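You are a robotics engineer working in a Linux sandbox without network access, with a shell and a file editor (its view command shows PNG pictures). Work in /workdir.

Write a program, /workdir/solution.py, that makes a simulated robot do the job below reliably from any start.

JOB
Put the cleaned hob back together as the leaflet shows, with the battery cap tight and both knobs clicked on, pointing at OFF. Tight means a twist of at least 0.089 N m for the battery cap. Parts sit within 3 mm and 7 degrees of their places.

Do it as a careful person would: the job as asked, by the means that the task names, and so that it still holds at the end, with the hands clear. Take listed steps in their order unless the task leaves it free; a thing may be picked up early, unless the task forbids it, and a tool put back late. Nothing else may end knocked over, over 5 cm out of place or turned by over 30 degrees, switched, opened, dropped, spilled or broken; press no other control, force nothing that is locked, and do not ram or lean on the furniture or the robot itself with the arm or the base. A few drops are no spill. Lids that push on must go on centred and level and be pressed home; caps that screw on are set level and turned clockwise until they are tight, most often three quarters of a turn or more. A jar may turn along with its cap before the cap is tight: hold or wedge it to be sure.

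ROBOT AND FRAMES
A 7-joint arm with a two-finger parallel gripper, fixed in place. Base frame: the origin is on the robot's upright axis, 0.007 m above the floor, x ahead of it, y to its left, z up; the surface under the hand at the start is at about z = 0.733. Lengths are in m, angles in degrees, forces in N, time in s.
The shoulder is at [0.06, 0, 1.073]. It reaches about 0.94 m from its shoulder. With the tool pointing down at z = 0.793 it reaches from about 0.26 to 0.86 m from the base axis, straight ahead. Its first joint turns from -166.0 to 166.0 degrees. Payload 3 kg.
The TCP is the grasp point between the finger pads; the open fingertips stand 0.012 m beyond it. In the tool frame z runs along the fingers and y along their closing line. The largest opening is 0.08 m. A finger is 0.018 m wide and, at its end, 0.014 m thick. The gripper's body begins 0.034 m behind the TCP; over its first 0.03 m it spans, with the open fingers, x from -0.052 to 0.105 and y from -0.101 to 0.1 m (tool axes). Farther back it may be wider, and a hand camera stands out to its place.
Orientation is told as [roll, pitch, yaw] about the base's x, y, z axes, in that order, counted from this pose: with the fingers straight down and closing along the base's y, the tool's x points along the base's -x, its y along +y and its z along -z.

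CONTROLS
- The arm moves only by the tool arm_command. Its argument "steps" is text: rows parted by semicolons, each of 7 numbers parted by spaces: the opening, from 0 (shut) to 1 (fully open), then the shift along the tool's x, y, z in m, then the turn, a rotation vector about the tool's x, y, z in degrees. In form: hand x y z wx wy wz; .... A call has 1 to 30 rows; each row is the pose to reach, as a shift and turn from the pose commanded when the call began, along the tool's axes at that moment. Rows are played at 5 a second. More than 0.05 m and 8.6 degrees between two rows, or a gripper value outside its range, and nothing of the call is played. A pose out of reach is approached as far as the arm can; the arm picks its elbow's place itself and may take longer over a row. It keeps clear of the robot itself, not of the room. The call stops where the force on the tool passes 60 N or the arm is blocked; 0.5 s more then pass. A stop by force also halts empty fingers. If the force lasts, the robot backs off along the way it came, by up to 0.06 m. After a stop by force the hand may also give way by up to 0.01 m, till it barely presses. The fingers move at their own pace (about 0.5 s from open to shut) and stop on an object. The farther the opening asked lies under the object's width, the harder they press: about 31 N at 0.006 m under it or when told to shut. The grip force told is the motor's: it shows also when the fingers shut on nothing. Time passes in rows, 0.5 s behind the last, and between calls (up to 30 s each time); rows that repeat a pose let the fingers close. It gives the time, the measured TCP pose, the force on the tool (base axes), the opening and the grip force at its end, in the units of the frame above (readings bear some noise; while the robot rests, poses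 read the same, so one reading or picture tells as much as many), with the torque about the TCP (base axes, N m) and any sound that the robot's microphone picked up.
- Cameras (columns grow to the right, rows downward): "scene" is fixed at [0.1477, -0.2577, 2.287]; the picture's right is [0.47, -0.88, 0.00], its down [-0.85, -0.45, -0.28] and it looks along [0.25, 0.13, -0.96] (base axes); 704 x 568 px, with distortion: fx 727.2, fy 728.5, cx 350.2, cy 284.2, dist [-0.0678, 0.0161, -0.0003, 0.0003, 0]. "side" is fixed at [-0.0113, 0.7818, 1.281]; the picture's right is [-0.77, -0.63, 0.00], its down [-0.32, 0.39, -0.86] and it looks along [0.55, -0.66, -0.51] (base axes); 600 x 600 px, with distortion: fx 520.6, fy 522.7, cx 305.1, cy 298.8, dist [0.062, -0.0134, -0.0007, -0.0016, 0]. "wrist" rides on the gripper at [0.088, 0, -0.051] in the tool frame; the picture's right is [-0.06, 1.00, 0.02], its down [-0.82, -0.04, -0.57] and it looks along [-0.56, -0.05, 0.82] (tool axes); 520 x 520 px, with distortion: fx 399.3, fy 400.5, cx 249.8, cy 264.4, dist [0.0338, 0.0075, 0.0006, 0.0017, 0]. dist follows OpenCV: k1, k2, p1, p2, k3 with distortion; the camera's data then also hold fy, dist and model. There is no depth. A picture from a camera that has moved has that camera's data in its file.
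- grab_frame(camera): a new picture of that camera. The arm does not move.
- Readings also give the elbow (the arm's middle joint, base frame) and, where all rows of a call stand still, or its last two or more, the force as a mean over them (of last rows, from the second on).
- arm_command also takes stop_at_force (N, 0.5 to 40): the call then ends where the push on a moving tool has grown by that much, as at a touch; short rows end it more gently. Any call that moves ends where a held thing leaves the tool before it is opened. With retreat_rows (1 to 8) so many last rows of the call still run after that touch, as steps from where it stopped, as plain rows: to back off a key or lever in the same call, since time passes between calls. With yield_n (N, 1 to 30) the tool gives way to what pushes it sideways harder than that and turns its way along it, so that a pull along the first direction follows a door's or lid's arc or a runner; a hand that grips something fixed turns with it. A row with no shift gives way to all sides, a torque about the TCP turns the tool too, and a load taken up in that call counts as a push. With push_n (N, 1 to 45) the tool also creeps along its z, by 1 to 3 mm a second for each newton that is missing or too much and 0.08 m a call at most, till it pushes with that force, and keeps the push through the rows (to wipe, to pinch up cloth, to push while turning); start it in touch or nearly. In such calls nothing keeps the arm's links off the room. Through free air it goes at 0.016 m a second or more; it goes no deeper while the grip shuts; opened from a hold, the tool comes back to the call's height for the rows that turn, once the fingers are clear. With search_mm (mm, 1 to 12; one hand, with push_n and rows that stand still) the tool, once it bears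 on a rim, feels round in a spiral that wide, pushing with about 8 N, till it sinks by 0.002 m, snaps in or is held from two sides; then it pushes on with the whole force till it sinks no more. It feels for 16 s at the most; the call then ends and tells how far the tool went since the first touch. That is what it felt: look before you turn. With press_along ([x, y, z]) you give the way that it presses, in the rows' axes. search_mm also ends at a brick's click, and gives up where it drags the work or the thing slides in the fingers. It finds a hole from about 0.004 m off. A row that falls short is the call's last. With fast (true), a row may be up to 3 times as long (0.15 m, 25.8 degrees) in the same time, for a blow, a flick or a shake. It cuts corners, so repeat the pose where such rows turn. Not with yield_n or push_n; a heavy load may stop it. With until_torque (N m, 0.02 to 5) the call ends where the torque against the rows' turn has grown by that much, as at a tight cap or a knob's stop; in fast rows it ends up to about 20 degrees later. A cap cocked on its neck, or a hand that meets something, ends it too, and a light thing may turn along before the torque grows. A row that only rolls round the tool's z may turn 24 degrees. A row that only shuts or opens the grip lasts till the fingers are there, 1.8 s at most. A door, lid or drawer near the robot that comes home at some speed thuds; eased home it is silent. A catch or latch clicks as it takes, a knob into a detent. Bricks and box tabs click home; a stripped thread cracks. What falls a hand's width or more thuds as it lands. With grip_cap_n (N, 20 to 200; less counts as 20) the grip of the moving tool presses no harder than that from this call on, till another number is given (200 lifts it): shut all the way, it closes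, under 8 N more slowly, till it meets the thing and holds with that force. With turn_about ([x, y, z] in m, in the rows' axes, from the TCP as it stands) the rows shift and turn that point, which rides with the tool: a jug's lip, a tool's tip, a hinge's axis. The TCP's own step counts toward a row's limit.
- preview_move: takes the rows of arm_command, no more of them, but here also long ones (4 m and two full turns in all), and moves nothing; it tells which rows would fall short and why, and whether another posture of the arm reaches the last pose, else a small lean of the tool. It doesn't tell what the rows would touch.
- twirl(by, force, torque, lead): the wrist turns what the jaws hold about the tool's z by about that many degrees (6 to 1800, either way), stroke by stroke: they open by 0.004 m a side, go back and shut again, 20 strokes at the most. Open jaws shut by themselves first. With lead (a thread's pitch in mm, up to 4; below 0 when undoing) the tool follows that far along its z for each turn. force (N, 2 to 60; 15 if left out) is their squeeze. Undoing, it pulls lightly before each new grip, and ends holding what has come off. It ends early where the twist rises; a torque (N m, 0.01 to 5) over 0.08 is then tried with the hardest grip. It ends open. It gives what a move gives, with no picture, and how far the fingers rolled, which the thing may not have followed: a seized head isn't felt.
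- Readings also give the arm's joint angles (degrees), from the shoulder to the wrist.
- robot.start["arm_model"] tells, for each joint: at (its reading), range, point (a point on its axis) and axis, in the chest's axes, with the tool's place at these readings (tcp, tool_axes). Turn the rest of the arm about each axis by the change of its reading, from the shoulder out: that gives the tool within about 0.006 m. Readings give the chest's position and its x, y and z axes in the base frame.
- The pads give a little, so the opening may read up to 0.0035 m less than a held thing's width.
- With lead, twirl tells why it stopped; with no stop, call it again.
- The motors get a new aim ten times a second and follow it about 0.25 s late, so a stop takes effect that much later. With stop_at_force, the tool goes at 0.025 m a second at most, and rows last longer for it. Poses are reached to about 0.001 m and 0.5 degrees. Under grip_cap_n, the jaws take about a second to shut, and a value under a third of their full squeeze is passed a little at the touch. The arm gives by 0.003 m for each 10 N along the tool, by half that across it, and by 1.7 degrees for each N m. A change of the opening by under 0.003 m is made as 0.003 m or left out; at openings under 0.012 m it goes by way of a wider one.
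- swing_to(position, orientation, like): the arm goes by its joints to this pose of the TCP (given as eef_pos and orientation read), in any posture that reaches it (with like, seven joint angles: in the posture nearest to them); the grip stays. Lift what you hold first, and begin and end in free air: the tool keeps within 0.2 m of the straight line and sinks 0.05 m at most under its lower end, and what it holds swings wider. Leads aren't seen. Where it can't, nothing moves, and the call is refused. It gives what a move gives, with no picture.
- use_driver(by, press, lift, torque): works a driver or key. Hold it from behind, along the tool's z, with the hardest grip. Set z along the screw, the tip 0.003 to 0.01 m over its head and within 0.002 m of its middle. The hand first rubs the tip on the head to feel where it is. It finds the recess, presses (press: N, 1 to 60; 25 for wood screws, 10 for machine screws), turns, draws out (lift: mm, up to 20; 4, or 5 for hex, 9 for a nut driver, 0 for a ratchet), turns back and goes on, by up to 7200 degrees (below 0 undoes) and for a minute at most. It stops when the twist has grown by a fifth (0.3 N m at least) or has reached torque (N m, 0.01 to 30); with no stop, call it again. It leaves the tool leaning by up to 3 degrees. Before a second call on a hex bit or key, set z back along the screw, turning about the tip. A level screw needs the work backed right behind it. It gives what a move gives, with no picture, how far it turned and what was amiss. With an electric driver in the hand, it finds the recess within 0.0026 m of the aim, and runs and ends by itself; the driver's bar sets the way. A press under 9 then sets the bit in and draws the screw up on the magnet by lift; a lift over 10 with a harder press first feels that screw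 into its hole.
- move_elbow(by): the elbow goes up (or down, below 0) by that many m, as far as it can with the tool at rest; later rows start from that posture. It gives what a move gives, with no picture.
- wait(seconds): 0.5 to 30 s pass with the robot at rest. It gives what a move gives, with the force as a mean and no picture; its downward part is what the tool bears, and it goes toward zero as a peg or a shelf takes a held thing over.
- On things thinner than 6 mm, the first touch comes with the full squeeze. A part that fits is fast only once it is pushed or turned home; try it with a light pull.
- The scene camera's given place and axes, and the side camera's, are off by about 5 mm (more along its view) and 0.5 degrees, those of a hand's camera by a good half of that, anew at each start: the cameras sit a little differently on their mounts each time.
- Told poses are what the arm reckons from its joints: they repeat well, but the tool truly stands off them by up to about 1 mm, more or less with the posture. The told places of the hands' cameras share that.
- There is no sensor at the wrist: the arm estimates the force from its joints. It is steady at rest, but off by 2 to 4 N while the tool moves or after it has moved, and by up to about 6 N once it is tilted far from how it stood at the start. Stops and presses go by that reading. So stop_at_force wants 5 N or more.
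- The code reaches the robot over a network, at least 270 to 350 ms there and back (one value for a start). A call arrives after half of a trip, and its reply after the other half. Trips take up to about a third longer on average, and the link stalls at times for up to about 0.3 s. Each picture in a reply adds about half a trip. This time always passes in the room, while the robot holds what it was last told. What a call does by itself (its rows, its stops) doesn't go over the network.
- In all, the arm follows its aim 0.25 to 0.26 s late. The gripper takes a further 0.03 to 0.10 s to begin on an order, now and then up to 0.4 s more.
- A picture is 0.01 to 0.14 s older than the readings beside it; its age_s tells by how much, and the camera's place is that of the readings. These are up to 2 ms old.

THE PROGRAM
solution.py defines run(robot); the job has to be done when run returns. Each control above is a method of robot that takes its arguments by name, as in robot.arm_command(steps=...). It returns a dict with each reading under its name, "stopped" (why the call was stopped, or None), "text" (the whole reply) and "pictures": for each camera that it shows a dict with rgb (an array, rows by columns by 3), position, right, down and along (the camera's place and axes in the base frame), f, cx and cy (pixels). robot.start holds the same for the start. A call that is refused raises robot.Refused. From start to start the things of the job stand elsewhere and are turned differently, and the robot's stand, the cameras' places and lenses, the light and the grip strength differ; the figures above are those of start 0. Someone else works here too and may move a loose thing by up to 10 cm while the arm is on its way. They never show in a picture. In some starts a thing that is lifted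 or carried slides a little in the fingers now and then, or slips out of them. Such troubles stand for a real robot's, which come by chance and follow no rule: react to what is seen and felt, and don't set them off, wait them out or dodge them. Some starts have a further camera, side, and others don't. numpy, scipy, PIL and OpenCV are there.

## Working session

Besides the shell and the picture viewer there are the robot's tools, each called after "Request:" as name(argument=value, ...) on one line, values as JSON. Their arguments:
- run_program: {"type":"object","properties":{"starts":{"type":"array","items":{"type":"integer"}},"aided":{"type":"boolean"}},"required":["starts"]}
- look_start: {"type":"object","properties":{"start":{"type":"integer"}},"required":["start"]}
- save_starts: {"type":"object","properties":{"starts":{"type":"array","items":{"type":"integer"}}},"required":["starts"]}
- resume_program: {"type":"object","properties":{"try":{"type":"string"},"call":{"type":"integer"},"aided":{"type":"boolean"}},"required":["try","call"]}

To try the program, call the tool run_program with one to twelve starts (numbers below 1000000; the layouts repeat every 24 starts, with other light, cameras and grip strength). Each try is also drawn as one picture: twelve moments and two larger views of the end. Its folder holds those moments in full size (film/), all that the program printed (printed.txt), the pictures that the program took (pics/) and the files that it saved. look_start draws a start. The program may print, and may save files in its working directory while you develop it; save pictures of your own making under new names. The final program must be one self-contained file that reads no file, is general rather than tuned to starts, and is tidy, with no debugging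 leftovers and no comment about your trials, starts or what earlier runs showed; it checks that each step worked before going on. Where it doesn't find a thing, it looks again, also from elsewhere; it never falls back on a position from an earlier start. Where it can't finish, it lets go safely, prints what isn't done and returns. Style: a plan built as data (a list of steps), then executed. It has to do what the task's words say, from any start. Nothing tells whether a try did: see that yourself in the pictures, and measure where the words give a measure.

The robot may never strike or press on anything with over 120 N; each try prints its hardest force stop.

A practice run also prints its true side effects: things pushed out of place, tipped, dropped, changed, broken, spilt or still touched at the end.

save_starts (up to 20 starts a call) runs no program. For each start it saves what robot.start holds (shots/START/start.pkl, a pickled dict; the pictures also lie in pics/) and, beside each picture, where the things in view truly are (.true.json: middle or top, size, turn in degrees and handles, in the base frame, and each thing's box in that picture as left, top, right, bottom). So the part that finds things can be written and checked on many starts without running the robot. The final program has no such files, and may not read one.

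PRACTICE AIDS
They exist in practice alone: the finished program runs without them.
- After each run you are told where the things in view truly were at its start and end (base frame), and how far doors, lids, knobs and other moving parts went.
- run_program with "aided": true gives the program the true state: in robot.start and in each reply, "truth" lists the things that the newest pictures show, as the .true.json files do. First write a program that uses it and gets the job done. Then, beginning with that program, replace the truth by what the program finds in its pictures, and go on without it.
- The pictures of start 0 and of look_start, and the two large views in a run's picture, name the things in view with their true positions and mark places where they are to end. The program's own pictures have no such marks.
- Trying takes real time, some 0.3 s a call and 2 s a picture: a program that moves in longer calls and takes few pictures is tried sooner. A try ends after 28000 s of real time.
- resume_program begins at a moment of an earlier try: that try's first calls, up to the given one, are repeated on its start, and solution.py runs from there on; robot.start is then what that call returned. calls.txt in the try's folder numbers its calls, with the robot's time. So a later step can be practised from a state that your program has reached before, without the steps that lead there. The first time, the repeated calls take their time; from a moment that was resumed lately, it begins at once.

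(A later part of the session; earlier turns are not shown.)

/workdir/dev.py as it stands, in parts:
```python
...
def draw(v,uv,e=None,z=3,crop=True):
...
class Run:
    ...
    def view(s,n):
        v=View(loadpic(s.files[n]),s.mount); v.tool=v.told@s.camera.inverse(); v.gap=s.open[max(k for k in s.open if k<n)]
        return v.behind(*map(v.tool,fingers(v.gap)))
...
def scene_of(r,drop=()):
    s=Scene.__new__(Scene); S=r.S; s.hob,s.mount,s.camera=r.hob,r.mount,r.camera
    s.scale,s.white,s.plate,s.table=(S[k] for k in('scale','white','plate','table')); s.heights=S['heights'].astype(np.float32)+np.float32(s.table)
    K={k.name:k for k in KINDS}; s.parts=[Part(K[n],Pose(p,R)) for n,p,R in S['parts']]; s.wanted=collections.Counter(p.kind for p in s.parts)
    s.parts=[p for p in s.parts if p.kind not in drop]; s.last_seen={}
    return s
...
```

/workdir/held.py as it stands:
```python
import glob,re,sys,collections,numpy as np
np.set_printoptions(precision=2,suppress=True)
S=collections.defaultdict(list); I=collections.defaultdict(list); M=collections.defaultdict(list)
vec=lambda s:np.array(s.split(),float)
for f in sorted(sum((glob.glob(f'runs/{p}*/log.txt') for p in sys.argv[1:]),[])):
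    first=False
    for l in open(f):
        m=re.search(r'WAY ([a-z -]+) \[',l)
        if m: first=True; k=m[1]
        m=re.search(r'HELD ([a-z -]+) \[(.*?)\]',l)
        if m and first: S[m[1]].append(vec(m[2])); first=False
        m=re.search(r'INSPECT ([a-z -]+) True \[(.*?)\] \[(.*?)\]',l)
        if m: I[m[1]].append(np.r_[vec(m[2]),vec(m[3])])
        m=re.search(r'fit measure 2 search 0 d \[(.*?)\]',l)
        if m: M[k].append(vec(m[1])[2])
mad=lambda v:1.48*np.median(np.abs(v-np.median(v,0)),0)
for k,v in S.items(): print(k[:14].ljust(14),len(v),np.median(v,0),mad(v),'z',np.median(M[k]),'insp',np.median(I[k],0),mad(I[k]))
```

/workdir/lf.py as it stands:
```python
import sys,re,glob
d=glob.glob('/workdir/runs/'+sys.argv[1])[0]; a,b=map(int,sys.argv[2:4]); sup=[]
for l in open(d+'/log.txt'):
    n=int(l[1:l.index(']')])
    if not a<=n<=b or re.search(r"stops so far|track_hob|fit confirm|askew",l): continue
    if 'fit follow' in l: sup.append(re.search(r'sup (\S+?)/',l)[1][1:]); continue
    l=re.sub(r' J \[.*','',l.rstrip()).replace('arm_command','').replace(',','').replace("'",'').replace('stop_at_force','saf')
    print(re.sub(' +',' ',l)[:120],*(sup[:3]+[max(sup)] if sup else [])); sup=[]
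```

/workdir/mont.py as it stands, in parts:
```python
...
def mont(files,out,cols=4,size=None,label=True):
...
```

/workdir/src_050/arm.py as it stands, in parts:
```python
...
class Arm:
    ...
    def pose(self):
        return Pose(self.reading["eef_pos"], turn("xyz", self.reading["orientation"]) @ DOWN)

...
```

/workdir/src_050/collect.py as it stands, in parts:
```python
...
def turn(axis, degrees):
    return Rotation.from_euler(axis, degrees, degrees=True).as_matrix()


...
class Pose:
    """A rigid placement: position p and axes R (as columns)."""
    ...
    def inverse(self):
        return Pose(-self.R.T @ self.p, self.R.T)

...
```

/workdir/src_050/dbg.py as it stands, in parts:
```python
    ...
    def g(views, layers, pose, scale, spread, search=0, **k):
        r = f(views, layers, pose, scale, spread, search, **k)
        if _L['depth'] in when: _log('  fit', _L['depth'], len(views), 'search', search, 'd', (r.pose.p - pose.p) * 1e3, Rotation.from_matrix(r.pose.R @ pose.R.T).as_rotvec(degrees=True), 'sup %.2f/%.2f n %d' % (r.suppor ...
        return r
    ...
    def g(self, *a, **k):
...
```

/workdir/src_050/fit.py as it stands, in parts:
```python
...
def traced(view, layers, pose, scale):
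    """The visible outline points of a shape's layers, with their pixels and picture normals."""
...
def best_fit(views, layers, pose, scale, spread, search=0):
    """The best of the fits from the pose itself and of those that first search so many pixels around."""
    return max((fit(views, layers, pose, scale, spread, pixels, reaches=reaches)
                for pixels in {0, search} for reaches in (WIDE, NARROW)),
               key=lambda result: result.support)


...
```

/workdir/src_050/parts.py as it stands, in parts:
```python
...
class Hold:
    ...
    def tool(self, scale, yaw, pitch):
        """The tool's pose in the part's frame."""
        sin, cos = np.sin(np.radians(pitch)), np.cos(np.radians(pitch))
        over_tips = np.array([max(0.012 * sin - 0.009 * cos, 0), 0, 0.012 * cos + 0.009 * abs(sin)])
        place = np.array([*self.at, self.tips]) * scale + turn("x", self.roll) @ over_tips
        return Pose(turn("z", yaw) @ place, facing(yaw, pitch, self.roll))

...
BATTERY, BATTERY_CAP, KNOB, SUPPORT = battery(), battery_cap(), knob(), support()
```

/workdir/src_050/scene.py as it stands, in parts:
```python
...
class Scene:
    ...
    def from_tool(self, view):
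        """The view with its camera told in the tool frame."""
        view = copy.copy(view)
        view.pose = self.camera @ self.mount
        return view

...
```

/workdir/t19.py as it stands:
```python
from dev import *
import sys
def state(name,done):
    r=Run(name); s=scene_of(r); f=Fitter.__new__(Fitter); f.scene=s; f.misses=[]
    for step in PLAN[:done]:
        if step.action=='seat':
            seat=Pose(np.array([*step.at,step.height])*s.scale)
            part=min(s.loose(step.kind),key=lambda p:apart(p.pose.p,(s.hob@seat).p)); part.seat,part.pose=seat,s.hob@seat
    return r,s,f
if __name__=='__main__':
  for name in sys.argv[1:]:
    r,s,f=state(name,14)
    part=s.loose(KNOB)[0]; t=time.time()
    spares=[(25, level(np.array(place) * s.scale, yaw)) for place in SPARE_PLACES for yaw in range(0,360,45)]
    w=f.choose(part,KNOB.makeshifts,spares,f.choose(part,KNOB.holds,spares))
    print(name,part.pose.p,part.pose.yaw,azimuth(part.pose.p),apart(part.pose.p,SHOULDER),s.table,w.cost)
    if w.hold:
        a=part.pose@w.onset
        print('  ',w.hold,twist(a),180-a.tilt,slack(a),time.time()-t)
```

Request:
run_program(starts=[2412,2413,2414,2415,2416,2417,2418,2419,2420,2421,2422,2423])

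```text
start 2412: the program ran to its end; ended at 1402 s after 603 calls; force stops 0; side effects: none; picture: runs/050_start2412/film.png
truly, at the start (base frame, m): demonstration hob middle [0.464, 0.076, 0.796], turned -103.0 degrees; wide-holed drip bowl middle [0.578, 0.433, 0.756], turned -118.0 degrees; large burner head middle [0.723, 0.171, 0.759], turned -153.0 degrees; large flame ring middle [0.649, 0.63, 0.755], turned 151.0 degrees; large burner cap middle [0.728, 0.006, 0.757], turned 167.0 degrees; pan support middle [0.401, 0.46, 0.778], turned -106.0 degrees; narrow-holed drip bowl middle [0.821, -0.265, 0.756], turned -106.0 degrees; small burner head middle [0.674, 0.555, 0.759], turned -158.0 degrees; small flame ring middle [0.657, -0.416, 0.755], turned 18.0 degrees; small burner cap middle [0.564, -0.339, 0.757], turned 172.0 degrees; pan support middle [0.398, -0.3, 0.778], turned -87.0 degrees; spark battery middle [0.497, -0.408, 0.774], turned -52.0 degrees; gas knob middle [0.367, 0.599, 0.762], turned -54.0 degrees; gas knob middle [0.554, 0.55, 0.762], turned 30.0 degrees; battery cap middle [0.774, -0.101, 0.761], turned 47.0 degrees
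truly, at the end (base frame, m): demonstration hob middle [0.464, 0.076, 0.796], turned -103.0 degrees; wide-holed drip bowl middle [0.524, 0.165, 0.823], turned -149.0 degrees; large burner head middle [0.523, 0.165, 0.831], turned -103.0 degrees; large flame ring middle [0.524, 0.166, 0.841], turned -42.0 degrees; large burner cap middle [0.525, 0.166, 0.849], turned -178.0 degrees; pan support middle [0.524, 0.166, 0.845], turned -102.0 degrees; narrow-holed drip bowl middle [0.48, -0.03, 0.823], turned -91.0 degrees; small burner head middle [0.479, -0.031, 0.831], turned -102.0 degrees; small flame ring middle [0.48, -0.031, 0.841], turned 35.0 degrees; small burner cap middle [0.48, -0.031, 0.849], turned -156.0 degrees; pan support middle [0.479, -0.031, 0.845], turned -13.0 degrees; spark battery middle [0.363, 0.098, 0.812], turned 57.0 degrees; gas knob middle [0.341, 0.0, 0.831], turned -105.0 degrees; gas knob middle [0.385, 0.196, 0.831], turned -106.0 degrees; battery cap middle [0.363, 0.098, 0.83], turned 107.0 degrees
Setback: the large burner cap is no longer where it was.
The hob is back together.

start 2413: the program ran to its end; ended at 1390 s after 610 calls; force stops 0; side effects: none; picture: runs/050_start2413/film.png
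truly, at the start (base frame, m): demonstration hob middle [0.529, 0.058, 0.791], turned -94.0 degrees; wide-holed drip bowl middle [0.658, -0.285, 0.75], turned -95.0 degrees; large burner head middle [0.712, -0.427, 0.752], turned 89.0 degrees; large flame ring middle [0.506, 0.554, 0.749], turned -103.0 degrees; large burner cap middle [0.758, 0.487, 0.75], turned -20.0 degrees; pan support middle [0.458, 0.405, 0.772], turned -80.0 degrees; narrow-holed drip bowl middle [0.644, 0.373, 0.75], turned -91.0 degrees; small burner head middle [0.777, 0.164, 0.752], turned -34.0 degrees; small flame ring middle [0.664, 0.603, 0.749], turned -48.0 degrees; small burner cap middle [0.801, -0.047, 0.75], turned -104.0 degrees; pan support middle [0.464, -0.325, 0.772], turned -178.0 degrees; spark battery middle [0.646, -0.409, 0.768], turned -20.0 degrees; gas knob middle [0.418, 0.537, 0.756], turned -135.0 degrees; gas knob middle [0.91, -0.26, 0.756], turned -72.0 degrees; battery cap middle [0.555, -0.48, 0.755], turned -63.0 degrees
truly, at the end (base frame, m): demonstration hob middle [0.529, 0.058, 0.791], turned -94.0 degrees; wide-holed drip bowl middle [0.575, 0.159, 0.819], turned -93.0 degrees; large burner head middle [0.575, 0.159, 0.828], turned -94.0 degrees; large flame ring middle [0.576, 0.16, 0.838], turned -166.0 degrees; large burner cap middle [0.575, 0.16, 0.845], turned -158.0 degrees; pan support middle [0.576, 0.159, 0.841], turned -94.0 degrees; narrow-holed drip bowl middle [0.562, -0.05, 0.819], turned 105.0 degrees; small burner head middle [0.562, -0.048, 0.828], turned -94.0 degrees; small flame ring middle [0.563, -0.049, 0.838], turned 128.0 degrees; small burner cap middle [0.562, -0.048, 0.845], turned -107.0 degrees; pan support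 middle [0.561, -0.049, 0.841], turned 177.0 degrees; spark battery middle [0.422, 0.064, 0.807], turned 23.0 degrees; gas knob middle [0.428, 0.169, 0.827], turned -96.0 degrees; gas knob middle [0.415, -0.04, 0.827], turned -96.0 degrees; battery cap middle [0.422, 0.064, 0.826], turned 54.0 degrees
Setback: the narrow-holed drip bowl doesn't sit right.
Setback: the narrow-holed drip bowl has shifted.
Setback: the narrow-holed drip bowl doesn't sit right.
The hob is back together.

start 2414: the program ran to its end; ended at 1524 s after 671 calls; force stops 0; side effects: none; picture: runs/050_start2414/film.png
truly, at the start (base frame, m): demonstration hob middle [0.416, -0.046, 0.794], turned -97.0 degrees; wide-holed drip bowl middle [0.601, 0.295, 0.753], turned -122.0 degrees; large burner head middle [0.798, 0.26, 0.756], turned -1.0 degrees; large flame ring middle [0.812, 0.394, 0.752], turned -18.0 degrees; large burner cap middle [0.632, -0.27, 0.754], turned 64.0 degrees; pan support middle [0.425, 0.31, 0.775], turned -4.0 degrees; narrow-holed drip bowl middle [0.712, -0.518, 0.753], turned -101.0 degrees; small burner head middle [0.665, -0.149, 0.756], turned 134.0 degrees; small flame ring middle [0.71, 0.327, 0.752], turned -130.0 degrees; small burner cap middle [0.59, -0.473, 0.754], turned 19.0 degrees; pan support middle [0.354, -0.384, 0.775], turned -11.0 degrees; spark battery middle [0.402, -0.555, 0.771], turned 9.0 degrees; gas knob middle [0.554, 0.444, 0.759], turned 23.0 degrees; gas knob middle [0.495, -0.466, 0.759], turned -113.0 degrees; battery cap middle [0.622, 0.439, 0.758], turned -167.0 degrees
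truly, at the end (base frame, m): demonstration hob middle [0.415, -0.047, 0.794], turned -97.0 degrees; wide-holed drip bowl middle [0.466, 0.051, 0.822], turned -132.0 degrees; large burner head middle [0.465, 0.052, 0.83], turned -97.0 degrees; large flame ring middle [0.466, 0.051, 0.84], turned -160.0 degrees; large burner cap middle [0.466, 0.051, 0.848], turned 87.0 degrees; pan support middle [0.466, 0.051, 0.844], turned -7.0 degrees; narrow-holed drip bowl middle [0.442, -0.153, 0.822], turned -71.0 degrees; small burner head middle [0.442, -0.153, 0.83], turned -96.0 degrees; small flame ring middle [0.443, -0.153, 0.84], turned 179.0 degrees; small burner cap middle [0.443, -0.153, 0.848], turned 43.0 degrees; pan support middle [0.441, -0.154, 0.844], turned -7.0 degrees; spark battery middle [0.309, -0.035, 0.81], turned 20.0 degrees; gas knob middle [0.322, 0.068, 0.83], turned -98.0 degrees; gas knob middle [0.298, -0.136, 0.83], turned -94.0 degrees; battery cap middle [0.31, -0.034, 0.829], turned 96.0 degrees
Setback: the pan support doesn't go into its seat.
The hob is back together.

start 2415: the program ran to its end; ended at 1366 s after 588 calls; force stops 0; side effects: none; picture: runs/050_start2415/film.png
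truly, at the start (base frame, m): demonstration hob middle [0.478, 0.063, 0.78], turned -75.0 degrees; wide-holed drip bowl middle [0.611, -0.269, 0.74], turned -107.0 degrees; large burner head middle [0.706, 0.228, 0.743], turned -150.0 degrees; large flame ring middle [0.756, -0.159, 0.739], turned 19.0 degrees; large burner cap middle [0.501, 0.646, 0.741], turned 140.0 degrees; pan support middle [0.389, 0.388, 0.762], turned -78.0 degrees; narrow-holed drip bowl middle [0.649, 0.409, 0.74], turned -95.0 degrees; small burner head middle [0.699, -0.38, 0.743], turned -1.0 degrees; small flame ring middle [0.555, -0.384, 0.739], turned -83.0 degrees; small burner cap middle [0.521, 0.439, 0.741], turned -52.0 degrees; pan support middle [0.41, -0.287, 0.762], turned 93.0 degrees; spark battery middle [0.519, -0.294, 0.758], turned 143.0 degrees; gas knob middle [0.772, -0.483, 0.746], turned 73.0 degrees; gas knob middle [0.458, 0.521, 0.746], turned -96.0 degrees; battery cap middle [0.284, 0.541, 0.745], turned 109.0 degrees
truly, at the end (base frame, m): demonstration hob middle [0.477, 0.063, 0.78], turned -75.0 degrees; wide-holed drip bowl middle [0.488, 0.17, 0.807], turned -76.0 degrees; large burner head middle [0.488, 0.172, 0.815], turned -75.0 degrees; large flame ring middle [0.488, 0.172, 0.826], turned 4.0 degrees; large burner cap middle [0.489, 0.172, 0.833], turned 110.0 degrees; pan support middle [0.488, 0.171, 0.829], turned -75.0 degrees; narrow-holed drip bowl middle [0.54, -0.025, 0.807], turned -151.0 degrees; small burner head middle [0.54, -0.024, 0.815], turned -75.0 degrees; small flame ring middle [0.54, -0.023, 0.826], turned -54.0 degrees; small burner cap middle [0.541, -0.023, 0.833], turned -66.0 degrees; pan support middle [0.539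, -0.024, 0.829], turned 104.0 degrees; spark battery middle [0.376, 0.037, 0.796], turned -171.0 degrees; gas knob middle [0.402, -0.061, 0.815], turned -78.0 degrees; gas knob middle [0.351, 0.134, 0.815], turned -77.0 degrees; battery cap middle [0.376, 0.037, 0.814], turned 174.0 degrees
Setback: the wide-holed drip bowl is no longer where it was.
Setback: the narrow-holed drip bowl doesn't sit right.
The hob is back together.

start 2416: the program ran to its end; ended at 1245 s after 559 calls; force stops 0; side effects: none; picture: runs/050_start2416/film.png
truly, at the start (base frame, m): demonstration hob middle [0.488, 0.022, 0.793], turned -100.0 degrees; wide-holed drip bowl middle [0.679, 0.377, 0.753], turned -87.0 degrees; large burner head middle [0.628, -0.434, 0.755], turned 6.0 degrees; large flame ring middle [0.753, 0.073, 0.752], turned -38.0 degrees; large burner cap middle [0.759, 0.541, 0.753], turned -2.0 degrees; pan support middle [0.48, 0.421, 0.774], turned -93.0 degrees; narrow-holed drip bowl middle [0.73, -0.253, 0.753], turned -76.0 degrees; small burner head middle [0.754, -0.507, 0.755], turned 94.0 degrees; small flame ring middle [0.729, -0.075, 0.752], turned -85.0 degrees; small burner cap middle [0.814, 0.231, 0.753], turned -92.0 degrees; pan support middle [0.436, -0.331, 0.774], turned -73.0 degrees; spark battery middle [0.393, -0.504, 0.77], turned 70.0 degrees; gas knob middle [0.506, 0.565, 0.758], turned -24.0 degrees; gas knob middle [0.607, 0.477, 0.758], turned -91.0 degrees; battery cap middle [0.554, -0.288, 0.758], turned -159.0 degrees
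truly, at the end (base frame, m): demonstration hob middle [0.487, 0.022, 0.793], turned -100.0 degrees; wide-holed drip bowl middle [0.543, 0.114, 0.82], turned -49.0 degrees; large burner head middle [0.543, 0.114, 0.828], turned -100.0 degrees; large flame ring middle [0.544, 0.114, 0.838], turned -94.0 degrees; large burner cap middle [0.543, 0.114, 0.845], turned -164.0 degrees; pan support middle [0.544, 0.115, 0.842], turned -100.0 degrees; narrow-holed drip bowl middle [0.506, -0.085, 0.82], turned -57.0 degrees; small burner head middle [0.507, -0.084, 0.828], turned -100.0 degrees; small flame ring middle [0.508, -0.084, 0.838], turned -95.0 degrees; small burner cap middle [0.508, -0.084, 0.845], turned -118.0 degrees; pan support middle [0.508, -0.084, 0.842], turned -10.0 degrees; spark battery middle [0.386, 0.04, 0.809], turned 136.0 degrees; gas knob middle [0.367, -0.059, 0.828], turned -103.0 degrees; gas knob middle [0.403, 0.14, 0.828], turned -103.0 degrees; battery cap middle [0.385, 0.041, 0.827], turned 147.0 degrees
Setback: the narrow-holed drip bowl doesn't sit right.
The hob is back together.

start 2417: the program ran to its end; ended at 1302 s after 591 calls; force stops 0; side effects: none; picture: runs/050_start2417/film.png
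truly, at the start (base frame, m): demonstration hob middle [0.437, -0.031, 0.788], turned -103.0 degrees; wide-holed drip bowl middle [0.692, -0.424, 0.749], turned 171.0 degrees; large burner head middle [0.505, -0.555, 0.752], turned 177.0 degrees; large flame ring middle [0.686, 0.042, 0.748], turned 8.0 degrees; large burner cap middle [0.55, 0.522, 0.75], turned 81.0 degrees; pan support middle [0.431, 0.302, 0.77], turned -91.0 degrees; narrow-holed drip bowl middle [0.725, 0.188, 0.749], turned -79.0 degrees; small burner head middle [0.724, 0.408, 0.752], turned -82.0 degrees; small flame ring middle [0.646, -0.269, 0.748], turned 122.0 degrees; small burner cap middle [0.563, 0.35, 0.75], turned 104.0 degrees; pan support middle [0.336, -0.41, 0.77], turned -91.0 degrees; spark battery middle [0.354, -0.517, 0.766], turned 30.0 degrees; gas knob middle [0.451, -0.601, 0.755], turned 4.0 degrees; gas knob middle [0.527, 0.439, 0.755], turned -15.0 degrees; battery cap middle [0.628, -0.561, 0.754], turned -91.0 degrees
truly, at the end (base frame, m): demonstration hob middle [0.436, -0.031, 0.788], turned -103.0 degrees; wide-holed drip bowl middle [0.495, 0.058, 0.815], turned -88.0 degrees; large burner head middle [0.494, 0.058, 0.823], turned -102.0 degrees; large flame ring middle [0.494, 0.058, 0.833], turned -110.0 degrees; large burner cap middle [0.494, 0.058, 0.84], turned 38.0 degrees; pan support middle [0.495, 0.057, 0.836], turned -103.0 degrees; narrow-holed drip bowl middle [0.451, -0.136, 0.815], turned -94.0 degrees; small burner head middle [0.45, -0.135, 0.823], turned -103.0 degrees; small flame ring middle [0.451, -0.136, 0.833], turned 124.0 degrees; small burner cap middle [0.451, -0.136, 0.84], turned 106.0 degrees; pan support middle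 [0.45, -0.136, 0.836], turned -103.0 degrees; spark battery middle [0.336, -0.008, 0.804], turned 153.0 degrees; gas knob middle [0.314, -0.105, 0.823], turned -102.0 degrees; gas knob middle [0.359, 0.089, 0.823], turned -105.0 degrees; battery cap middle [0.336, -0.008, 0.822], turned 164.0 degrees
Setback: the wide-holed drip bowl doesn't sit right.
The hob is back together.

start 2418: the program ran to its end; ended at 1556 s after 652 calls; force stops 0; side effects: none; picture: runs/050_start2418/film.png
truly, at the start (base frame, m): demonstration hob middle [0.434, 0.137, 0.779], turned -85.0 degrees; wide-holed drip bowl middle [0.623, -0.19, 0.738], turned 106.0 degrees; large burner head middle [0.613, 0.343, 0.741], turned 104.0 degrees; large flame ring middle [0.675, -0.438, 0.737], turned -150.0 degrees; large burner cap middle [0.579, 0.633, 0.739], turned -154.0 degrees; pan support middle [0.319, 0.455, 0.76], turned -87.0 degrees; narrow-holed drip bowl middle [0.507, 0.506, 0.738], turned -87.0 degrees; small burner head middle [0.808, -0.119, 0.741], turned -73.0 degrees; small flame ring middle [0.696, 0.473, 0.737], turned 89.0 degrees; small burner cap middle [0.678, 0.065, 0.739], turned -19.0 degrees; pan support middle [0.373, -0.229, 0.76], turned 0.0 degrees; spark battery middle [0.465, -0.384, 0.756], turned 162.0 degrees; gas knob middle [0.314, 0.636, 0.744], turned 80.0 degrees; gas knob middle [0.39, -0.413, 0.744], turned -1.0 degrees; battery cap middle [0.422, 0.654, 0.743], turned -2.0 degrees
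truly, at the end (base frame, m): demonstration hob middle [0.434, 0.137, 0.779], turned -85.0 degrees; wide-holed drip bowl middle [0.464, 0.242, 0.807], turned 152.0 degrees; large burner head middle [0.463, 0.243, 0.815], turned -85.0 degrees; large flame ring middle [0.463, 0.243, 0.825], turned -149.0 degrees; large burner cap middle [0.463, 0.243, 0.832], turned 78.0 degrees; pan support middle [0.464, 0.243, 0.829], turned -84.0 degrees; narrow-holed drip bowl middle [0.483, 0.039, 0.807], turned -130.0 degrees; small burner head middle [0.483, 0.039, 0.815], turned -85.0 degrees; small flame ring middle [0.483, 0.04, 0.825], turned 54.0 degrees; small burner cap middle [0.483, 0.04, 0.832], turned -118.0 degrees; pan support middle [0.483, 0.039, 0.829], turned 6.0 degrees; spark battery middle [0.33, 0.127, 0.795], turned 129.0 degrees; gas knob middle [0.319, 0.229, 0.814], turned -87.0 degrees; gas knob middle [0.339, 0.025, 0.814], turned -83.0 degrees; battery cap middle [0.329, 0.127, 0.813], turned 167.0 degrees
Setback: the arm stopped: stopped in row 12: the held thing left the tool; the commanded pose is now the measured one.
Setback: the arm stopped: stopped in row 6: the held thing left the tool; the commanded pose is now the measured one.
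Setback: the arm stopped: stopped in row 10: the held thing left the tool; the commanded pose is now the measured one.
The hob is back together.

start 2419: the program ran to its end; ended at 1329 s after 605 calls; force stops 0; side effects: none; picture: runs/050_start2419/film.png
truly, at the start (base frame, m): demonstration hob middle [0.342, 0.323, 0.783], turned -47.0 degrees; wide-holed drip bowl middle [0.4, 0.798, 0.743], turned -40.0 degrees; large burner head middle [0.497, 0.501, 0.746], turned -8.0 degrees; large flame ring middle [0.887, 0.155, 0.742], turned -166.0 degrees; large burner cap middle [0.248, 0.717, 0.744], turned -29.0 degrees; pan support middle [0.07, 0.53, 0.765], turned -57.0 degrees; narrow-holed drip bowl middle [0.64, 0.111, 0.743], turned -170.0 degrees; small burner head middle [0.827, 0.043, 0.746], turned -72.0 degrees; small flame ring middle [0.649, 0.357, 0.742], turned 170.0 degrees; small burner cap middle [0.578, 0.355, 0.744], turned -48.0 degrees; pan support middle [0.5, 0.002, 0.765], turned -52.0 degrees; spark battery middle [0.516, -0.143, 0.761], turned 65.0 degrees; gas knob middle [0.757, 0.019, 0.749], turned -144.0 degrees; gas knob middle [0.122, 0.715, 0.749], turned 176.0 degrees; battery cap middle [-0.03, 0.611, 0.748], turned 4.0 degrees
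truly, at the end (base frame, m): demonstration hob middle [0.342, 0.323, 0.783], turned -48.0 degrees; wide-holed drip bowl middle [0.302, 0.423, 0.81], turned -73.0 degrees; large burner head middle [0.302, 0.422, 0.818], turned -47.0 degrees; large flame ring middle [0.303, 0.423, 0.828], turned 101.0 degrees; large burner cap middle [0.302, 0.423, 0.835], turned -47.0 degrees; pan support middle [0.303, 0.423, 0.831], turned -47.0 degrees; narrow-holed drip bowl middle [0.438, 0.274, 0.81], turned -128.0 degrees; small burner head middle [0.438, 0.275, 0.818], turned -47.0 degrees; small flame ring middle [0.438, 0.276, 0.828], turned -163.0 degrees; small burner cap middle [0.439, 0.275, 0.835], turned -172.0 degrees; pan support middle [0.438, 0.275, 0.831], turned -47.0 degrees; spark battery middle [0.266, 0.253, 0.799], turned -61.0 degrees; gas knob middle [0.333, 0.18, 0.817], turned -50.0 degrees; gas knob middle [0.199, 0.327, 0.817], turned -49.0 degrees; battery cap middle [0.266, 0.253, 0.817], turned -36.0 degrees
Setback: the arm stopped: stopped in row 13: the held thing left the tool; the commanded pose is now the measured one.
The hob is back together.

start 2420: the program ran to its end; ended at 1298 s after 588 calls; force stops 0; side effects: none; picture: runs/050_start2420/film.png
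truly, at the start (base frame, m): demonstration hob middle [0.473, -0.157, 0.788], turned -13.0 degrees; wide-holed drip bowl middle [0.548, -0.473, 0.747], turned -81.0 degrees; large burner head middle [0.52, 0.452, 0.749], turned 50.0 degrees; large flame ring middle [0.756, -0.374, 0.746], turned -120.0 degrees; large burner cap middle [0.658, 0.374, 0.747], turned 66.0 degrees; pan support middle [0.417, 0.132, 0.769], turned -17.0 degrees; narrow-holed drip bowl middle [0.709, 0.183, 0.747], turned -40.0 degrees; small burner head middle [0.596, 0.09, 0.749], turned 39.0 degrees; small flame ring middle [0.554, -0.58, 0.746], turned -45.0 degrees; small burner cap middle [0.366, 0.319, 0.747], turned -32.0 degrees; pan support middle [0.315, -0.434, 0.769], turned -99.0 degrees; spark battery middle [0.261, -0.607, 0.765], turned 126.0 degrees; gas knob middle [0.696, -0.529, 0.753], turned -74.0 degrees; gas knob middle [0.427, 0.294, 0.753], turned 167.0 degrees; battery cap middle [0.501, -0.586, 0.752], turned -116.0 degrees
truly, at the end (base frame, m): demonstration hob middle [0.473, -0.156, 0.788], turned -13.0 degrees; wide-holed drip bowl middle [0.382, -0.095, 0.815], turned 10.0 degrees; large burner head middle [0.382, -0.096, 0.824], turned -13.0 degrees; large flame ring middle [0.382, -0.096, 0.834], turned -88.0 degrees; large burner cap middle [0.383, -0.095, 0.841], turned 23.0 degrees; pan support middle [0.382, -0.095, 0.837], turned -103.0 degrees; narrow-holed drip bowl middle [0.583, -0.141, 0.815], turned -65.0 degrees; small burner head middle [0.582, -0.142, 0.824], turned -13.0 degrees; small flame ring middle [0.583, -0.141, 0.834], turned -13.0 degrees; small burner cap middle [0.583, -0.142, 0.841], turned -119.0 degrees; pan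 support middle [0.581, -0.14, 0.837], turned -103.0 degrees; spark battery middle [0.449, -0.26, 0.804], turned 159.0 degrees; gas knob middle [0.35, -0.237, 0.823], turned -10.0 degrees; gas knob middle [0.55, -0.282, 0.823], turned -11.0 degrees; battery cap middle [0.45, -0.26, 0.822], turned 20.0 degrees; hob leaflet middle [0.843, -0.126, 0.863], turned -99.0 degrees
Setback: the wide-holed drip bowl is no longer where it was.
The hob is back together.

start 2421: the program ran to its end; ended at 1307 s after 574 calls; force stops 0; side effects: none; picture: runs/050_start2421/film.png
truly, at the start (base frame, m): demonstration hob middle [0.43, 0.327, 0.79], turned -62.0 degrees; wide-holed drip bowl middle [0.788, 0.157, 0.75], turned -70.0 degrees; large burner head middle [0.361, 0.773, 0.752], turned -139.0 degrees; large flame ring middle [0.655, 0.444, 0.749], turned 84.0 degrees; large burner cap middle [0.929, 0.103, 0.75], turned 55.0 degrees; pan support middle [0.147, 0.551, 0.772], turned -56.0 degrees; narrow-holed drip bowl middle [0.309, 0.642, 0.75], turned -54.0 degrees; small burner head middle [0.906, 0.028, 0.752], turned 120.0 degrees; small flame ring middle [0.521, 0.58, 0.749], turned 167.0 degrees; small burner cap middle [0.183, 0.782, 0.75], turned -10.0 degrees; pan support middle [0.598, -0.001, 0.772], turned -59.0 degrees; spark battery middle [0.778, -0.153, 0.767], turned 65.0 degrees; gas knob middle [0.836, -0.015, 0.755], turned 59.0 degrees; gas knob middle [0.08, 0.672, 0.755], turned 74.0 degrees; battery cap middle [0.025, 0.621, 0.754], turned -49.0 degrees
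truly, at the end (base frame, m): demonstration hob middle [0.429, 0.326, 0.79], turned -62.0 degrees; wide-holed drip bowl middle [0.414, 0.435, 0.818], turned -6.0 degrees; large burner head middle [0.415, 0.435, 0.826], turned -61.0 degrees; large flame ring middle [0.416, 0.436, 0.837], turned 97.0 degrees; large burner cap middle [0.417, 0.436, 0.844], turned -7.0 degrees; pan support middle [0.415, 0.435, 0.84], turned -62.0 degrees; narrow-holed drip bowl middle [0.512, 0.255, 0.818], turned 165.0 degrees; small burner head middle [0.511, 0.254, 0.826], turned -63.0 degrees; small flame ring middle [0.513, 0.254, 0.837], turned -150.0 degrees; small burner cap middle [0.513, 0.254, 0.844], turned -177.0 degrees; pan support middle [0.511, 0.254, 0.84], turned 28.0 degrees; spark battery middle [0.336, 0.276, 0.806], turned 99.0 degrees; gas knob middle [0.384, 0.186, 0.826], turned -64.0 degrees; gas knob middle [0.287, 0.367, 0.826], turned -65.0 degrees; battery cap middle [0.335, 0.277, 0.825], turned -117.0 degrees
Setback: the small burner cap is no longer where it was.
The hob is back together.

start 2422: the program ran to its end; ended at 1595 s after 659 calls; force stops 0; side effects: none; picture: runs/050_start2422/film.png
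truly, at the start (base frame, m): demonstration hob middle [0.446, -0.011, 0.793], turned -85.0 degrees; wide-holed drip bowl middle [0.639, -0.337, 0.752], turned -69.0 degrees; large burner head middle [0.727, 0.467, 0.754], turned 14.0 degrees; large flame ring middle [0.668, 0.148, 0.751], turned 156.0 degrees; large burner cap middle [0.687, 0.319, 0.752], turned 71.0 degrees; pan support middle [0.36, 0.321, 0.774], turned -87.0 degrees; narrow-holed drip bowl middle [0.554, 0.349, 0.752], turned -110.0 degrees; small burner head middle [0.497, -0.567, 0.754], turned 142.0 degrees; small flame ring middle [0.689, -0.472, 0.751], turned -150.0 degrees; small burner cap middle [0.511, -0.477, 0.752], turned -113.0 degrees; pan support middle [0.39, -0.361, 0.774], turned -87.0 degrees; spark battery middle [0.414, -0.562, 0.77], turned 32.0 degrees; gas knob middle [0.689, -0.087, 0.758], turned -35.0 degrees; gas knob middle [0.438, 0.496, 0.758], turned 104.0 degrees; battery cap middle [0.346, 0.572, 0.757], turned -132.0 degrees
truly, at the end (base frame, m): demonstration hob middle [0.444, -0.01, 0.793], turned -86.0 degrees; wide-holed drip bowl middle [0.477, 0.097, 0.822], turned -31.0 degrees; large burner head middle [0.477, 0.099, 0.831], turned -86.0 degrees; large flame ring middle [0.477, 0.099, 0.841], turned 112.0 degrees; large burner cap middle [0.477, 0.099, 0.849], turned 60.0 degrees; pan support middle [0.477, 0.099, 0.845], turned -86.0 degrees; narrow-holed drip bowl middle [0.493, -0.112, 0.822], turned 60.0 degrees; small burner head middle [0.492, -0.112, 0.831], turned -86.0 degrees; small flame ring middle [0.493, -0.111, 0.841], turned -131.0 degrees; small burner cap middle [0.493, -0.111, 0.849], turned -79.0 degrees; pan support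 middle [0.492, -0.112, 0.845], turned -86.0 degrees; spark battery middle [0.336, -0.018, 0.81], turned 67.0 degrees; gas knob middle [0.329, 0.088, 0.83], turned -87.0 degrees; gas knob middle [0.343, -0.123, 0.83], turned -89.0 degrees; battery cap middle [0.336, -0.017, 0.829], turned 33.0 degrees
Setback: the arm stopped: stopped in row 3: the held thing left the tool; the commanded pose is now the measured one.
Setback: the small burner head is no longer where it was.
Setback: the arm stopped: stopped in row 17: the held thing left the tool; the commanded pose is now the measured one.
The hob is back together.

start 2423: the program ran to its end; ended at 1249 s after 540 calls; force stops 0; side effects: none; picture: runs/050_start2423/film.png
truly, at the start (base frame, m): demonstration hob middle [0.444, -0.015, 0.795], turned -84.0 degrees; wide-holed drip bowl middle [0.63, 0.31, 0.754], turned 9.0 degrees; large burner head middle [0.724, -0.373, 0.756], turned 58.0 degrees; large flame ring middle [0.789, 0.397, 0.753], turned 17.0 degrees; large burner cap middle [0.578, 0.466, 0.754], turned -106.0 degrees; pan support middle [0.42, 0.356, 0.776], turned -73.0 degrees; narrow-holed drip bowl middle [0.538, -0.378, 0.754], turned -80.0 degrees; small burner head middle [0.307, 0.503, 0.756], turned 107.0 degrees; small flame ring middle [0.711, -0.148, 0.753], turned -116.0 degrees; small burner cap middle [0.695, 0.113, 0.754], turned 95.0 degrees; pan support middle [0.344, -0.362, 0.776], turned -89.0 degrees; spark battery middle [0.401, -0.526, 0.772], turned -105.0 degrees; gas knob middle [0.517, -0.511, 0.76], turned 134.0 degrees; gas knob middle [0.555, -0.582, 0.76], turned -50.0 degrees; battery cap middle [0.43, 0.547, 0.759], turned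 -142.0 degrees
truly, at the end (base frame, m): demonstration hob middle [0.443, -0.015, 0.795], turned -84.0 degrees; wide-holed drip bowl middle [0.474, 0.092, 0.823], turned -16.0 degrees; large burner head middle [0.473, 0.093, 0.832], turned -84.0 degrees; large flame ring middle [0.473, 0.093, 0.842], turned -97.0 degrees; large burner cap middle [0.473, 0.092, 0.85], turned -130.0 degrees; pan support middle [0.474, 0.092, 0.846], turned -85.0 degrees; narrow-holed drip bowl middle [0.493, -0.115, 0.823], turned -77.0 degrees; small burner head middle [0.493, -0.115, 0.832], turned -85.0 degrees; small flame ring middle [0.494, -0.115, 0.842], turned -96.0 degrees; small burner cap middle [0.495, -0.115, 0.85], turned 101.0 degrees; pan support middle [0.493, -0.116, 0.846], turned -84.0 degrees; spark battery middle [0.337, -0.025, 0.812], turned -67.0 degrees; gas knob middle [0.326, 0.079, 0.831], turned -86.0 degrees; gas knob middle [0.347, -0.129, 0.831], turned -86.0 degrees; battery cap middle [0.336, -0.025, 0.83], turned 178.0 degrees
The hob is back together.
```

```bash
cd /workdir && cp -r src src_050; python3 held.py 050 | cut -c1-220; for s in 2413 2415 2416 2417; do grep -E "INSPECT.*bowl|WAY.*bowl" runs/050_start$s/log.txt | cut -c1-130 | sed "s/^/$s /"; done; grep -hE "INSPECT .* burner cap" runs/050_*/log.txt | cut -c7-100
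```

```text
wide-holed dri 13 [-0.8 -1.   0.3] [1.78 0.74 0.89] z 0.1 insp [-0.1   0.2   0.25  0.05 -0.4   0.  ] [0.74 0.74 0.22 0.37 0.3  0.  ]
narrow-holed d 17 [-1.1  0.4 -0.4] [4.   1.78 1.33] z 0.1 insp [-0.05  0.5   0.2  -0.2  -0.3   0.  ] [0.81 0.44 0.22 0.15 0.15 0.  ]
large burner h 12 [ 0.1   0.2  -0.05] [0.22 0.44 0.07] z -0.25 insp [-0.05  0.25  0.35  0.05  0.1   0.25] [0.37 0.37 0.22 0.22 0.22 0.44]
small burner h 12 [ 0.35  0.05 -0.2 ] [0.22 0.52 0.3 ] z -0.7 insp [-0.3   0.1  -0.1   0.25  0.05  0.2 ] [0.44 0.59 0.3  0.15 0.37 0.44]
large flame ri 12 [0.  0.  0.1] [0.44 0.52 0.44] z 0.3 insp [-0.1   0.65  0.3  -0.05  0.1   0.  ] [0.52 0.52 0.15 0.15 0.44 0.  ]
small flame ri 12 [0.4 0.1 0.3] [0.59 0.52 0.3 ] z 0.6 insp [-0.5   0.85  0.15  0.    0.4   0.  ] [0.81 0.52 0.22 0.3  0.37 0.  ]
large burner c 12 [-0.1 -0.1  0.5] [0.3  0.15 0.3 ] z -0.5 insp [-0.4   0.5  -0.1  -0.05  0.65  0.  ] [0.59 0.67 0.37 0.37 0.37 0.  ]
small burner c 12 [-0.05  0.15  0.15] [0.22 0.52 0.22] z -0.8 insp [-0.45  1.   -0.35  0.    0.25  0.  ] [0.67 0.59 0.3  0.3  0.22 0.  ]
battery        14 [-0.2   0.1  -0.05] [0.15 0.37 0.37] z -0.25 insp [ 0.4   0.05  0.    0.15 -0.25  0.  ] [0.15 0.44 0.15 0.44 0.22 0.  ]
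battery cap    12 [-0.1   0.1  -0.15] [0.15 0.44 0.52] z -0.7 insp [-0.2  0.  -0.3  0.   0.5  0. ] [0.15 0.15 0.37 0.3  0.22 0.15]
knob           28 [0.2  0.15 0.  ] [0.3  0.37 0.3 ] z 0.0 insp [ 0.    0.   -0.4   0.3  -0.05 -1.1 ] [0.3  0.15 0.15 0.3  0.37 1.55]
pan support    25 [0.2 0.1 0. ] [0.3 0.3 0.3] z -0.1 insp [-0.15  0.25  0.2   0.   -0.1   0.1 ] [0.44 0.67 0.15 0.15 0.15 0.15]
2413 [54] WAY wide-holed drip bowl [ 658.  -285.8  742.9] cost 0 width 4 lean 14>14 twist 90->49 slack 15 cpu 0.7 [-105.   40.    0.] 
2413 [78] INSPECT wide-holed drip bowl True [-0.2  0.1  0.2] [-0.  -0.4  0. ]
2413 [78] WAY narrow-holed drip bowl [643.9 372.7 742.9] cost 1 width 4 lean 14>14 twist 133->43 slack 20 cpu 0.7 [105.  40.   0.] 
2413 [102] INSPECT narrow-holed drip bowl False [-0.2 -0.5  2.9] [-0.9 -1.2 -0. ]
2413 [104] WAY narrow-holed drip bowl [561.1 -48.8 815.5] cost 0 width 4 lean 14>14 twist 52->35 slack 117 cpu 0.7 [105.  40.   0.] 
2413 [110] WAY narrow-holed drip bowl [564.1 -54.8 816. ] cost 1 width 4 lean 14>14 twist 97->70 slack 176 cpu 0.7 [105.  40.   0.] 
2413 [133] INSPECT narrow-holed drip bowl False [1.  2.6 4.6] [-2.3 -0.2  0. ]
2413 [135] WAY narrow-holed drip bowl [564.5 -50.3 817.3] cost 1 width 4 lean 14>14 twist 15->15 slack 248 cpu 0.7 [105.  40.   0.] 
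2413 [158] INSPECT narrow-holed drip bowl True [0.3 0.5 0.2] [-0.2 -0.3 -0. ]
2415 [55] WAY wide-holed drip bowl [ 610.2 -268.9  733.7] cost 0 width 4 lean 14>14 twist 46->44 slack 101 cpu 0.8 [-105.   40.    0.] 
2415 [84] WAY wide-holed drip bowl [ 663.9 -236.4  733.7] cost 0 width 4 lean 14>14 twist 60->49 slack 47 cpu 0.6 [-105.   40.    0.] 
2415 [108] INSPECT wide-holed drip bowl True [-0.9 -0.5  0.2] [ 0.7 -1.9  0.1]
2415 [108] WAY narrow-holed drip bowl [648.4 409.2 733.7] cost 0 width 4 lean 14>14 twist 35->44 slack 15 cpu 0.7 [105.  40.   0.] 
2415 [132] INSPECT narrow-holed drip bowl False [ 3.4 -1.2  3.9] [ 1.4  3.8 -0.1]
2415 [134] WAY narrow-holed drip bowl [539.9 -28.5 805.3] cost 1 width 4 lean 15>14 twist 88->53 slack 68 cpu 0.6 [105.  40.   0.] 
2415 [157] INSPECT narrow-holed drip bowl True [-0.1  0.2 -0.4] [-0.3 -0.2  0. ]
2416 [55] WAY wide-holed drip bowl [678.8 377.5 746. ] cost 1 width 4 lean 14>14 twist -1->51 slack 77 cpu 0.8 [-105.   40.    0.] 
2416 [77] INSPECT wide-holed drip bowl True [-0.9 -0.5  0.5] [ 1.1 -1.8 -0. ]
2416 [77] WAY narrow-holed drip bowl [ 730.4 -253.1  746. ] cost 0 width 4 lean 14>14 twist 35->46 slack 16 cpu 0.6 [105.  40.   0.] 
2416 [105] INSPECT narrow-holed drip bowl False [ 4.  -1.7  4.5] [ 2.1  3.3 -0. ]
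2416 [107] WAY narrow-holed drip bowl [505.8 -87.7 817.7] cost 0 width 4 lean 14>14 twist 50->50 slack 59 cpu 0.7 [105.  40.   0.] 
2416 [130] INSPECT narrow-holed drip bowl True [ 0.5 -0.5  0.2] [-0.2 -0.2 -0. ]
2417 [52] WAY wide-holed drip bowl [ 690.5 -422.2  742.9] cost 0 width 4 lean 14>14 twist 40->43 slack 111 cpu 0.6 [-105.   40.    0.] 
2417 [91] INSPECT wide-holed drip bowl False [ 1.  -6.2  3.9] [ 3.6  0.4 -0.1]
2417 [93] WAY wide-holed drip bowl [488.2  57.8 813. ] cost 1 width 4 lean 14>14 twist -6->50 slack 107 cpu 0.6 [-105.   40.    0.] 
2417 [117] INSPECT wide-holed drip bowl True [-0.5  0.5 -0.1] [-0.1 -0.4 -0. ]
2417 [117] WAY narrow-holed drip bowl [723.4 188.6 742.9] cost 0 width 4 lean 14>14 twist 19->39 slack 145 cpu 0.6 [105.  40.   0.] 
2417 [141] INSPECT narrow-holed drip bowl True [0.1 1.3 0. ] [-0.4 -0.3  0. ]
INSPECT large burner cap True [-1.1  0.9 -0.5] [-0.1  1.  -0. ]
INSPECT small burner cap True [-0.6  1.1  0. ] [0.2 0.3 0. ]
INSPECT large burner cap True [-0.4  0.  -0.1] [-0.8  0.2  0. ]
INSPECT small burner cap True [-0.5 -0.2 -0.4] [ 0.1  0.3 -0.1]
INSPECT large burner cap True [-0.3  0.6 -0.6] [-0.4  0.9 -0. ]
INSPECT small burner cap True [-0.4  1.5 -0.7] [-0.5  0.8  0. ]
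INSPECT large burner cap True [-1.   1.4 -0.4] [0.2 0.9 0. ]
INSPECT small burner cap True [-0.8  1.2 -0.6] [-1.   0.2  0.1]
INSPECT large burner cap True [-0.4  0.5  0.2] [ 1.1  2.3 -0. ]
INSPECT small burner cap True [ 0.   1.3 -0.2] [-0.   0.5 -0. ]
INSPECT large burner cap True [-0.8 -0.3 -0.1] [-0.1  0.6 -0. ]
INSPECT small burner cap True [-0.5  0.6 -0.5] [-0.   0.3  0. ]
INSPECT large burner cap True [-0.4 -0.4  0.2] [-0.5  0.1  0. ]
INSPECT small burner cap True [-1.2  0.5 -0. ] [-0.1  0.8 -0. ]
INSPECT large burner cap True [-0.8  0.2 -0.3] [-0.8  0.4 -0. ]
INSPECT small burner cap True [ 0.5  1.2 -0.2] [0.3 0.2 0. ]
INSPECT large burner cap True [0.9 0.5 0.2] [-0.   0.5  0.1]
INSPECT small burner cap True [ 1.3 -0.5 -0.6] [ 0.  -0.4 -0. ]
INSPECT large burner cap True [0.5 2.  0.1] [ 0.1  0.7 -0. ]
INSPECT small burner cap True [ 1.6  0.9 -0.3] [ 0.2 -0.  -0. ]
INSPECT large burner cap True [-0.7 -0.2 -0.1] [ 0.   0.8 -0. ]
INSPECT small burner cap True [-1.9  0.6 -0.6] [0.2 0.2 0. ]
INSPECT large burner cap True [0.5 0.5 0. ] [0.2 0.4 0. ]
INSPECT small burner cap True [-0.   1.6 -0.2] [-0.8 -0.3  0. ]
```

```bash
cd /workdir && grep -E "WAY pan|SETBACK|INSPECT pan" runs/050_start2414/log.txt | cut -c1-130; for f in runs/050_*/log.txt; do echo -n "$(grep -c 'HELD pan' $f) "; done; echo; n=$(grep -m1 SETBACK runs/050_start2414/log.txt | sed -E 's/\[([0-9]+)\].*/\1/'); python3 lf.py 050_start2414 $((n-40)) $((n-14))
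```

```text
[537] WAY pan support [424.  310.8 747.3] cost 0 width 6 lean 0>0 twist 42->71 slack 211 cpu 0.4 [-105.   40.    0.] 
[561] INSPECT pan support True [0.1 0.4 0.1] [ 0.1 -0.1 -0.1]
[561] WAY pan support [ 354.  -383.7  747.3] cost 0 width 6 lean 0>0 twist 44->17 slack 159 cpu 0.5 [105.  40.   0.] 
[607] SETBACK in carry the pan support doesn't go into its seat
[636] WAY pan support [ 358.3 -386.1  747.3] cost 0 width 6 lean 0>0 twist 38->14 slack 222 cpu 0.5 [105.  40.   0.] 
[660] INSPECT pan support True [ 0.7 -0.7  0.2] [-0.2 -0.   0.1]
4 5 14 4 4 4 4 4 4 4 4 4 
[567] . {saf: 9} 1232.8 [0.3162 -0.3754 0.8345] [0.0 0.0 -11.2] F [2.6 -0.7 0.4] M -0.06 o 0.0225
[568] fit measure 2 search 0 d [ 0.1 0.1 -0.1] [ 0. 0. -0.] sup 0.84/0.83 n 1434
[569] . 1235.1 [0.3163 -0.3756 0.8219] [0.0 0.0 -11.3] F [1.0 -0.3 0.5] M 0.06 o 0.0225
[570] . {saf: 7} 1238.3 [0.316 -0.3754 0.7993] [0.0 0.0 -11.8] F [0.3 -1.3 -0.2] M -0.04 o 0.0225
[571] . 1239.8 [0.3161 -0.3753 0.7995] [0.0 -0.1 -11.6] F [0.2 -0.9 -0.1] M 0.11 o 0.0067
[572] . 1241.2 [0.3153 -0.3751 0.8184] [0.1 0.7 -11.8] F [-0.8 0.0 -9.4] M -0.23 o 0.0067
[573] . 1243.0 [0.3153 -0.3754 0.8696] [-0.1 0.1 -11.7] F [-0.8 -1.3 -10.2] M -0.21 o 0.0067
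[574] HELD pan support [ 0.4 1.2 -5.8] [ 0. -2.7 0. ] .60 .62 .63 .81
[575] . 1253.3 [0.4042 -0.1488 0.9088] [0.1 2.5 -7.1] F [-0.6 1.5 -8.1] M 0.04 o 0.0067
[576] HELD pan support [ 0. -0. -0.] [0. 0. 0.] .59 .58 .60 .62
[577] . 1260.4 [0.4058 -0.149 0.8746] [0.2 2.9 -6.9] F [-2.1 -0.8 -10.0] M -0.07 o 0.0067
[578] . {saf: 7} 1262.5 [0.4048 -0.149 0.8723] [0.0 2.1 -6.8] F [-2.7 -0.2 -8.5] M -0.06 o 0.0067
[578] ! [stopped in row 7: the force on the tool changed by as much as was aske]
[579] . 1264.2 [0.4049 -0.1488 0.9098] [0.0 2.7 -7.3] F [-0.6 1.0 -9.4] M -0.22 o 0.0067
[580] HELD pan support [ 0.1 -0. -0.1] [0. 0. 0.] .64 .61 .60 .64
[581] . 1271.0 [0.4049 -0.1481 0.874] [0.0 3.0 -7.2] F [0.4 0.5 -8.4] M -0.06 o 0.0067
[582] . {saf: 7} 1272.7 [0.405 -0.1486 0.8735] [0.0 2.8 -7.0] F [-0.9 0.2 -8.4] M 0.01 o 0.0067
[582] ! [stopped in row 4: the force on the tool changed by as much as was aske]
[583] . 1274.3 [0.4048 -0.1486 0.9092] [0.0 3.5 -7.5] F [0.1 1.2 -10.3] M -0.21 o 0.0067
[584] HELD pan support [ 0.1 -0. -0.1] [0. 0. 0.] .64 .64 .64 .67
[585] . 1280.8 [0.4044 -0.1474 0.874] [0.0 3.1 -7.1] F [1.7 1.1 -10.4] M 0.1 o 0.0067
[586] . {saf: 7} 1282.7 [0.4041 -0.148 0.8724] [0.0 2.5 -7.2] F [1.5 0.6 -11.2] M 0.04 o 0.0067
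[586] ! [stopped in row 5: the force on the tool changed by as much as was aske]
[587] . 1284.3 [0.4042 -0.1483 0.9098] [0.0 3.2 -7.2] F [1.2 -1.8 -9.5] M -0.17 o 0.0067
[588] HELD pan support [ 0.1 -0. -0.2] [0. 0. 0.] .75 .76 .77 .79
[589] . 1290.7 [0.4062 -0.1486 0.8736] [-0.1 3.1 -6.8] F [-0.7 -0.1 -9.0] M 0.14 o 0.0067
[590] . {saf: 7} 1292.6 [0.4053 -0.1491 0.8722] [0.0 2.6 -6.8] F [-0.1 -1.3 -6.9] M -0.1 o 0.0067
[590] ! [stopped in row 6: the force on the tool changed by as much as was aske]
[591] . 1294.3 [0.406 -0.1488 0.9093] [0.0 3.2 -7.3] F [-1.3 0.1 -7.5] M -0.04 o 0.0067
[592] HELD pan support [ 0.1 0.1 -0.2] [0. 0. 0.] .63 .63 .63 .64
[593] . 1300.8 [0.4057 -0.1493 0.8744] [0.4 2.8 -6.9] F [-3.5 1.9 -5.3] M 0.27 o 0.0067
```

```bash
cd /workdir; cat > t35.py <<'EOF'
from t19 import *
ims=[]
for name,n in (('050_start2414',574),):
    r=Run(name); s=scene_of(r); v=s.from_tool(r.view(n))
    for spread,d in (([.5,.7,.5],Pose()),([2,.7,2,0,2],Pose([.0004,.0012,-.0058],turn('y',-2.7)))):
        f=max((best_fit([v],SUPPORT.layers,Pose(g.p+d.p,d.R@g.R),s.scale,spread) for h in SUPPORT.holds for g in [h.tool(s.scale,0,0).inverse()]),key=lambda f:f.support)
        print(f.support,f.pose.p*1e3,f.points)
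        ims.append(draw(v,traced(v,SUPPORT.layers,f.pose,s.scale)[1],z=2,crop=False))
mont(ims,'v/show.png',2,760)
EOF
python3 t35.py; grep -h "HELD pan" runs/050_*/log.txt | grep -v '\[0. 0. 0.\]$' | grep -vE '\[[ -]*0\. +-?0\. +-?0\.\]$' | head
```

```text
0.7101449275362319 [-39.1084   0.7742  52.6138] 207
0.8676470588235294 [-38.5791   0.7698  45.7123] 136
[586] HELD pan support [3.8 0.  3.8] [-0.   4.3 -0. ]
[590] HELD pan support [-0.6 -0.1 -0.6] [ 0.  -0.7  0. ]
[574] HELD pan support [ 0.4  1.2 -5.8] [ 0.  -2.7  0. ]
[540] HELD pan support [ 0.7 -0.1 -0.7] [-0.   0.4 -0. ]
[544] HELD pan support [ 0.5  0.1 -0.7] [0.  0.3 0. ]
[552] HELD pan support [0.4 0.1 0.1] [-0.   0.3  0. ]
```

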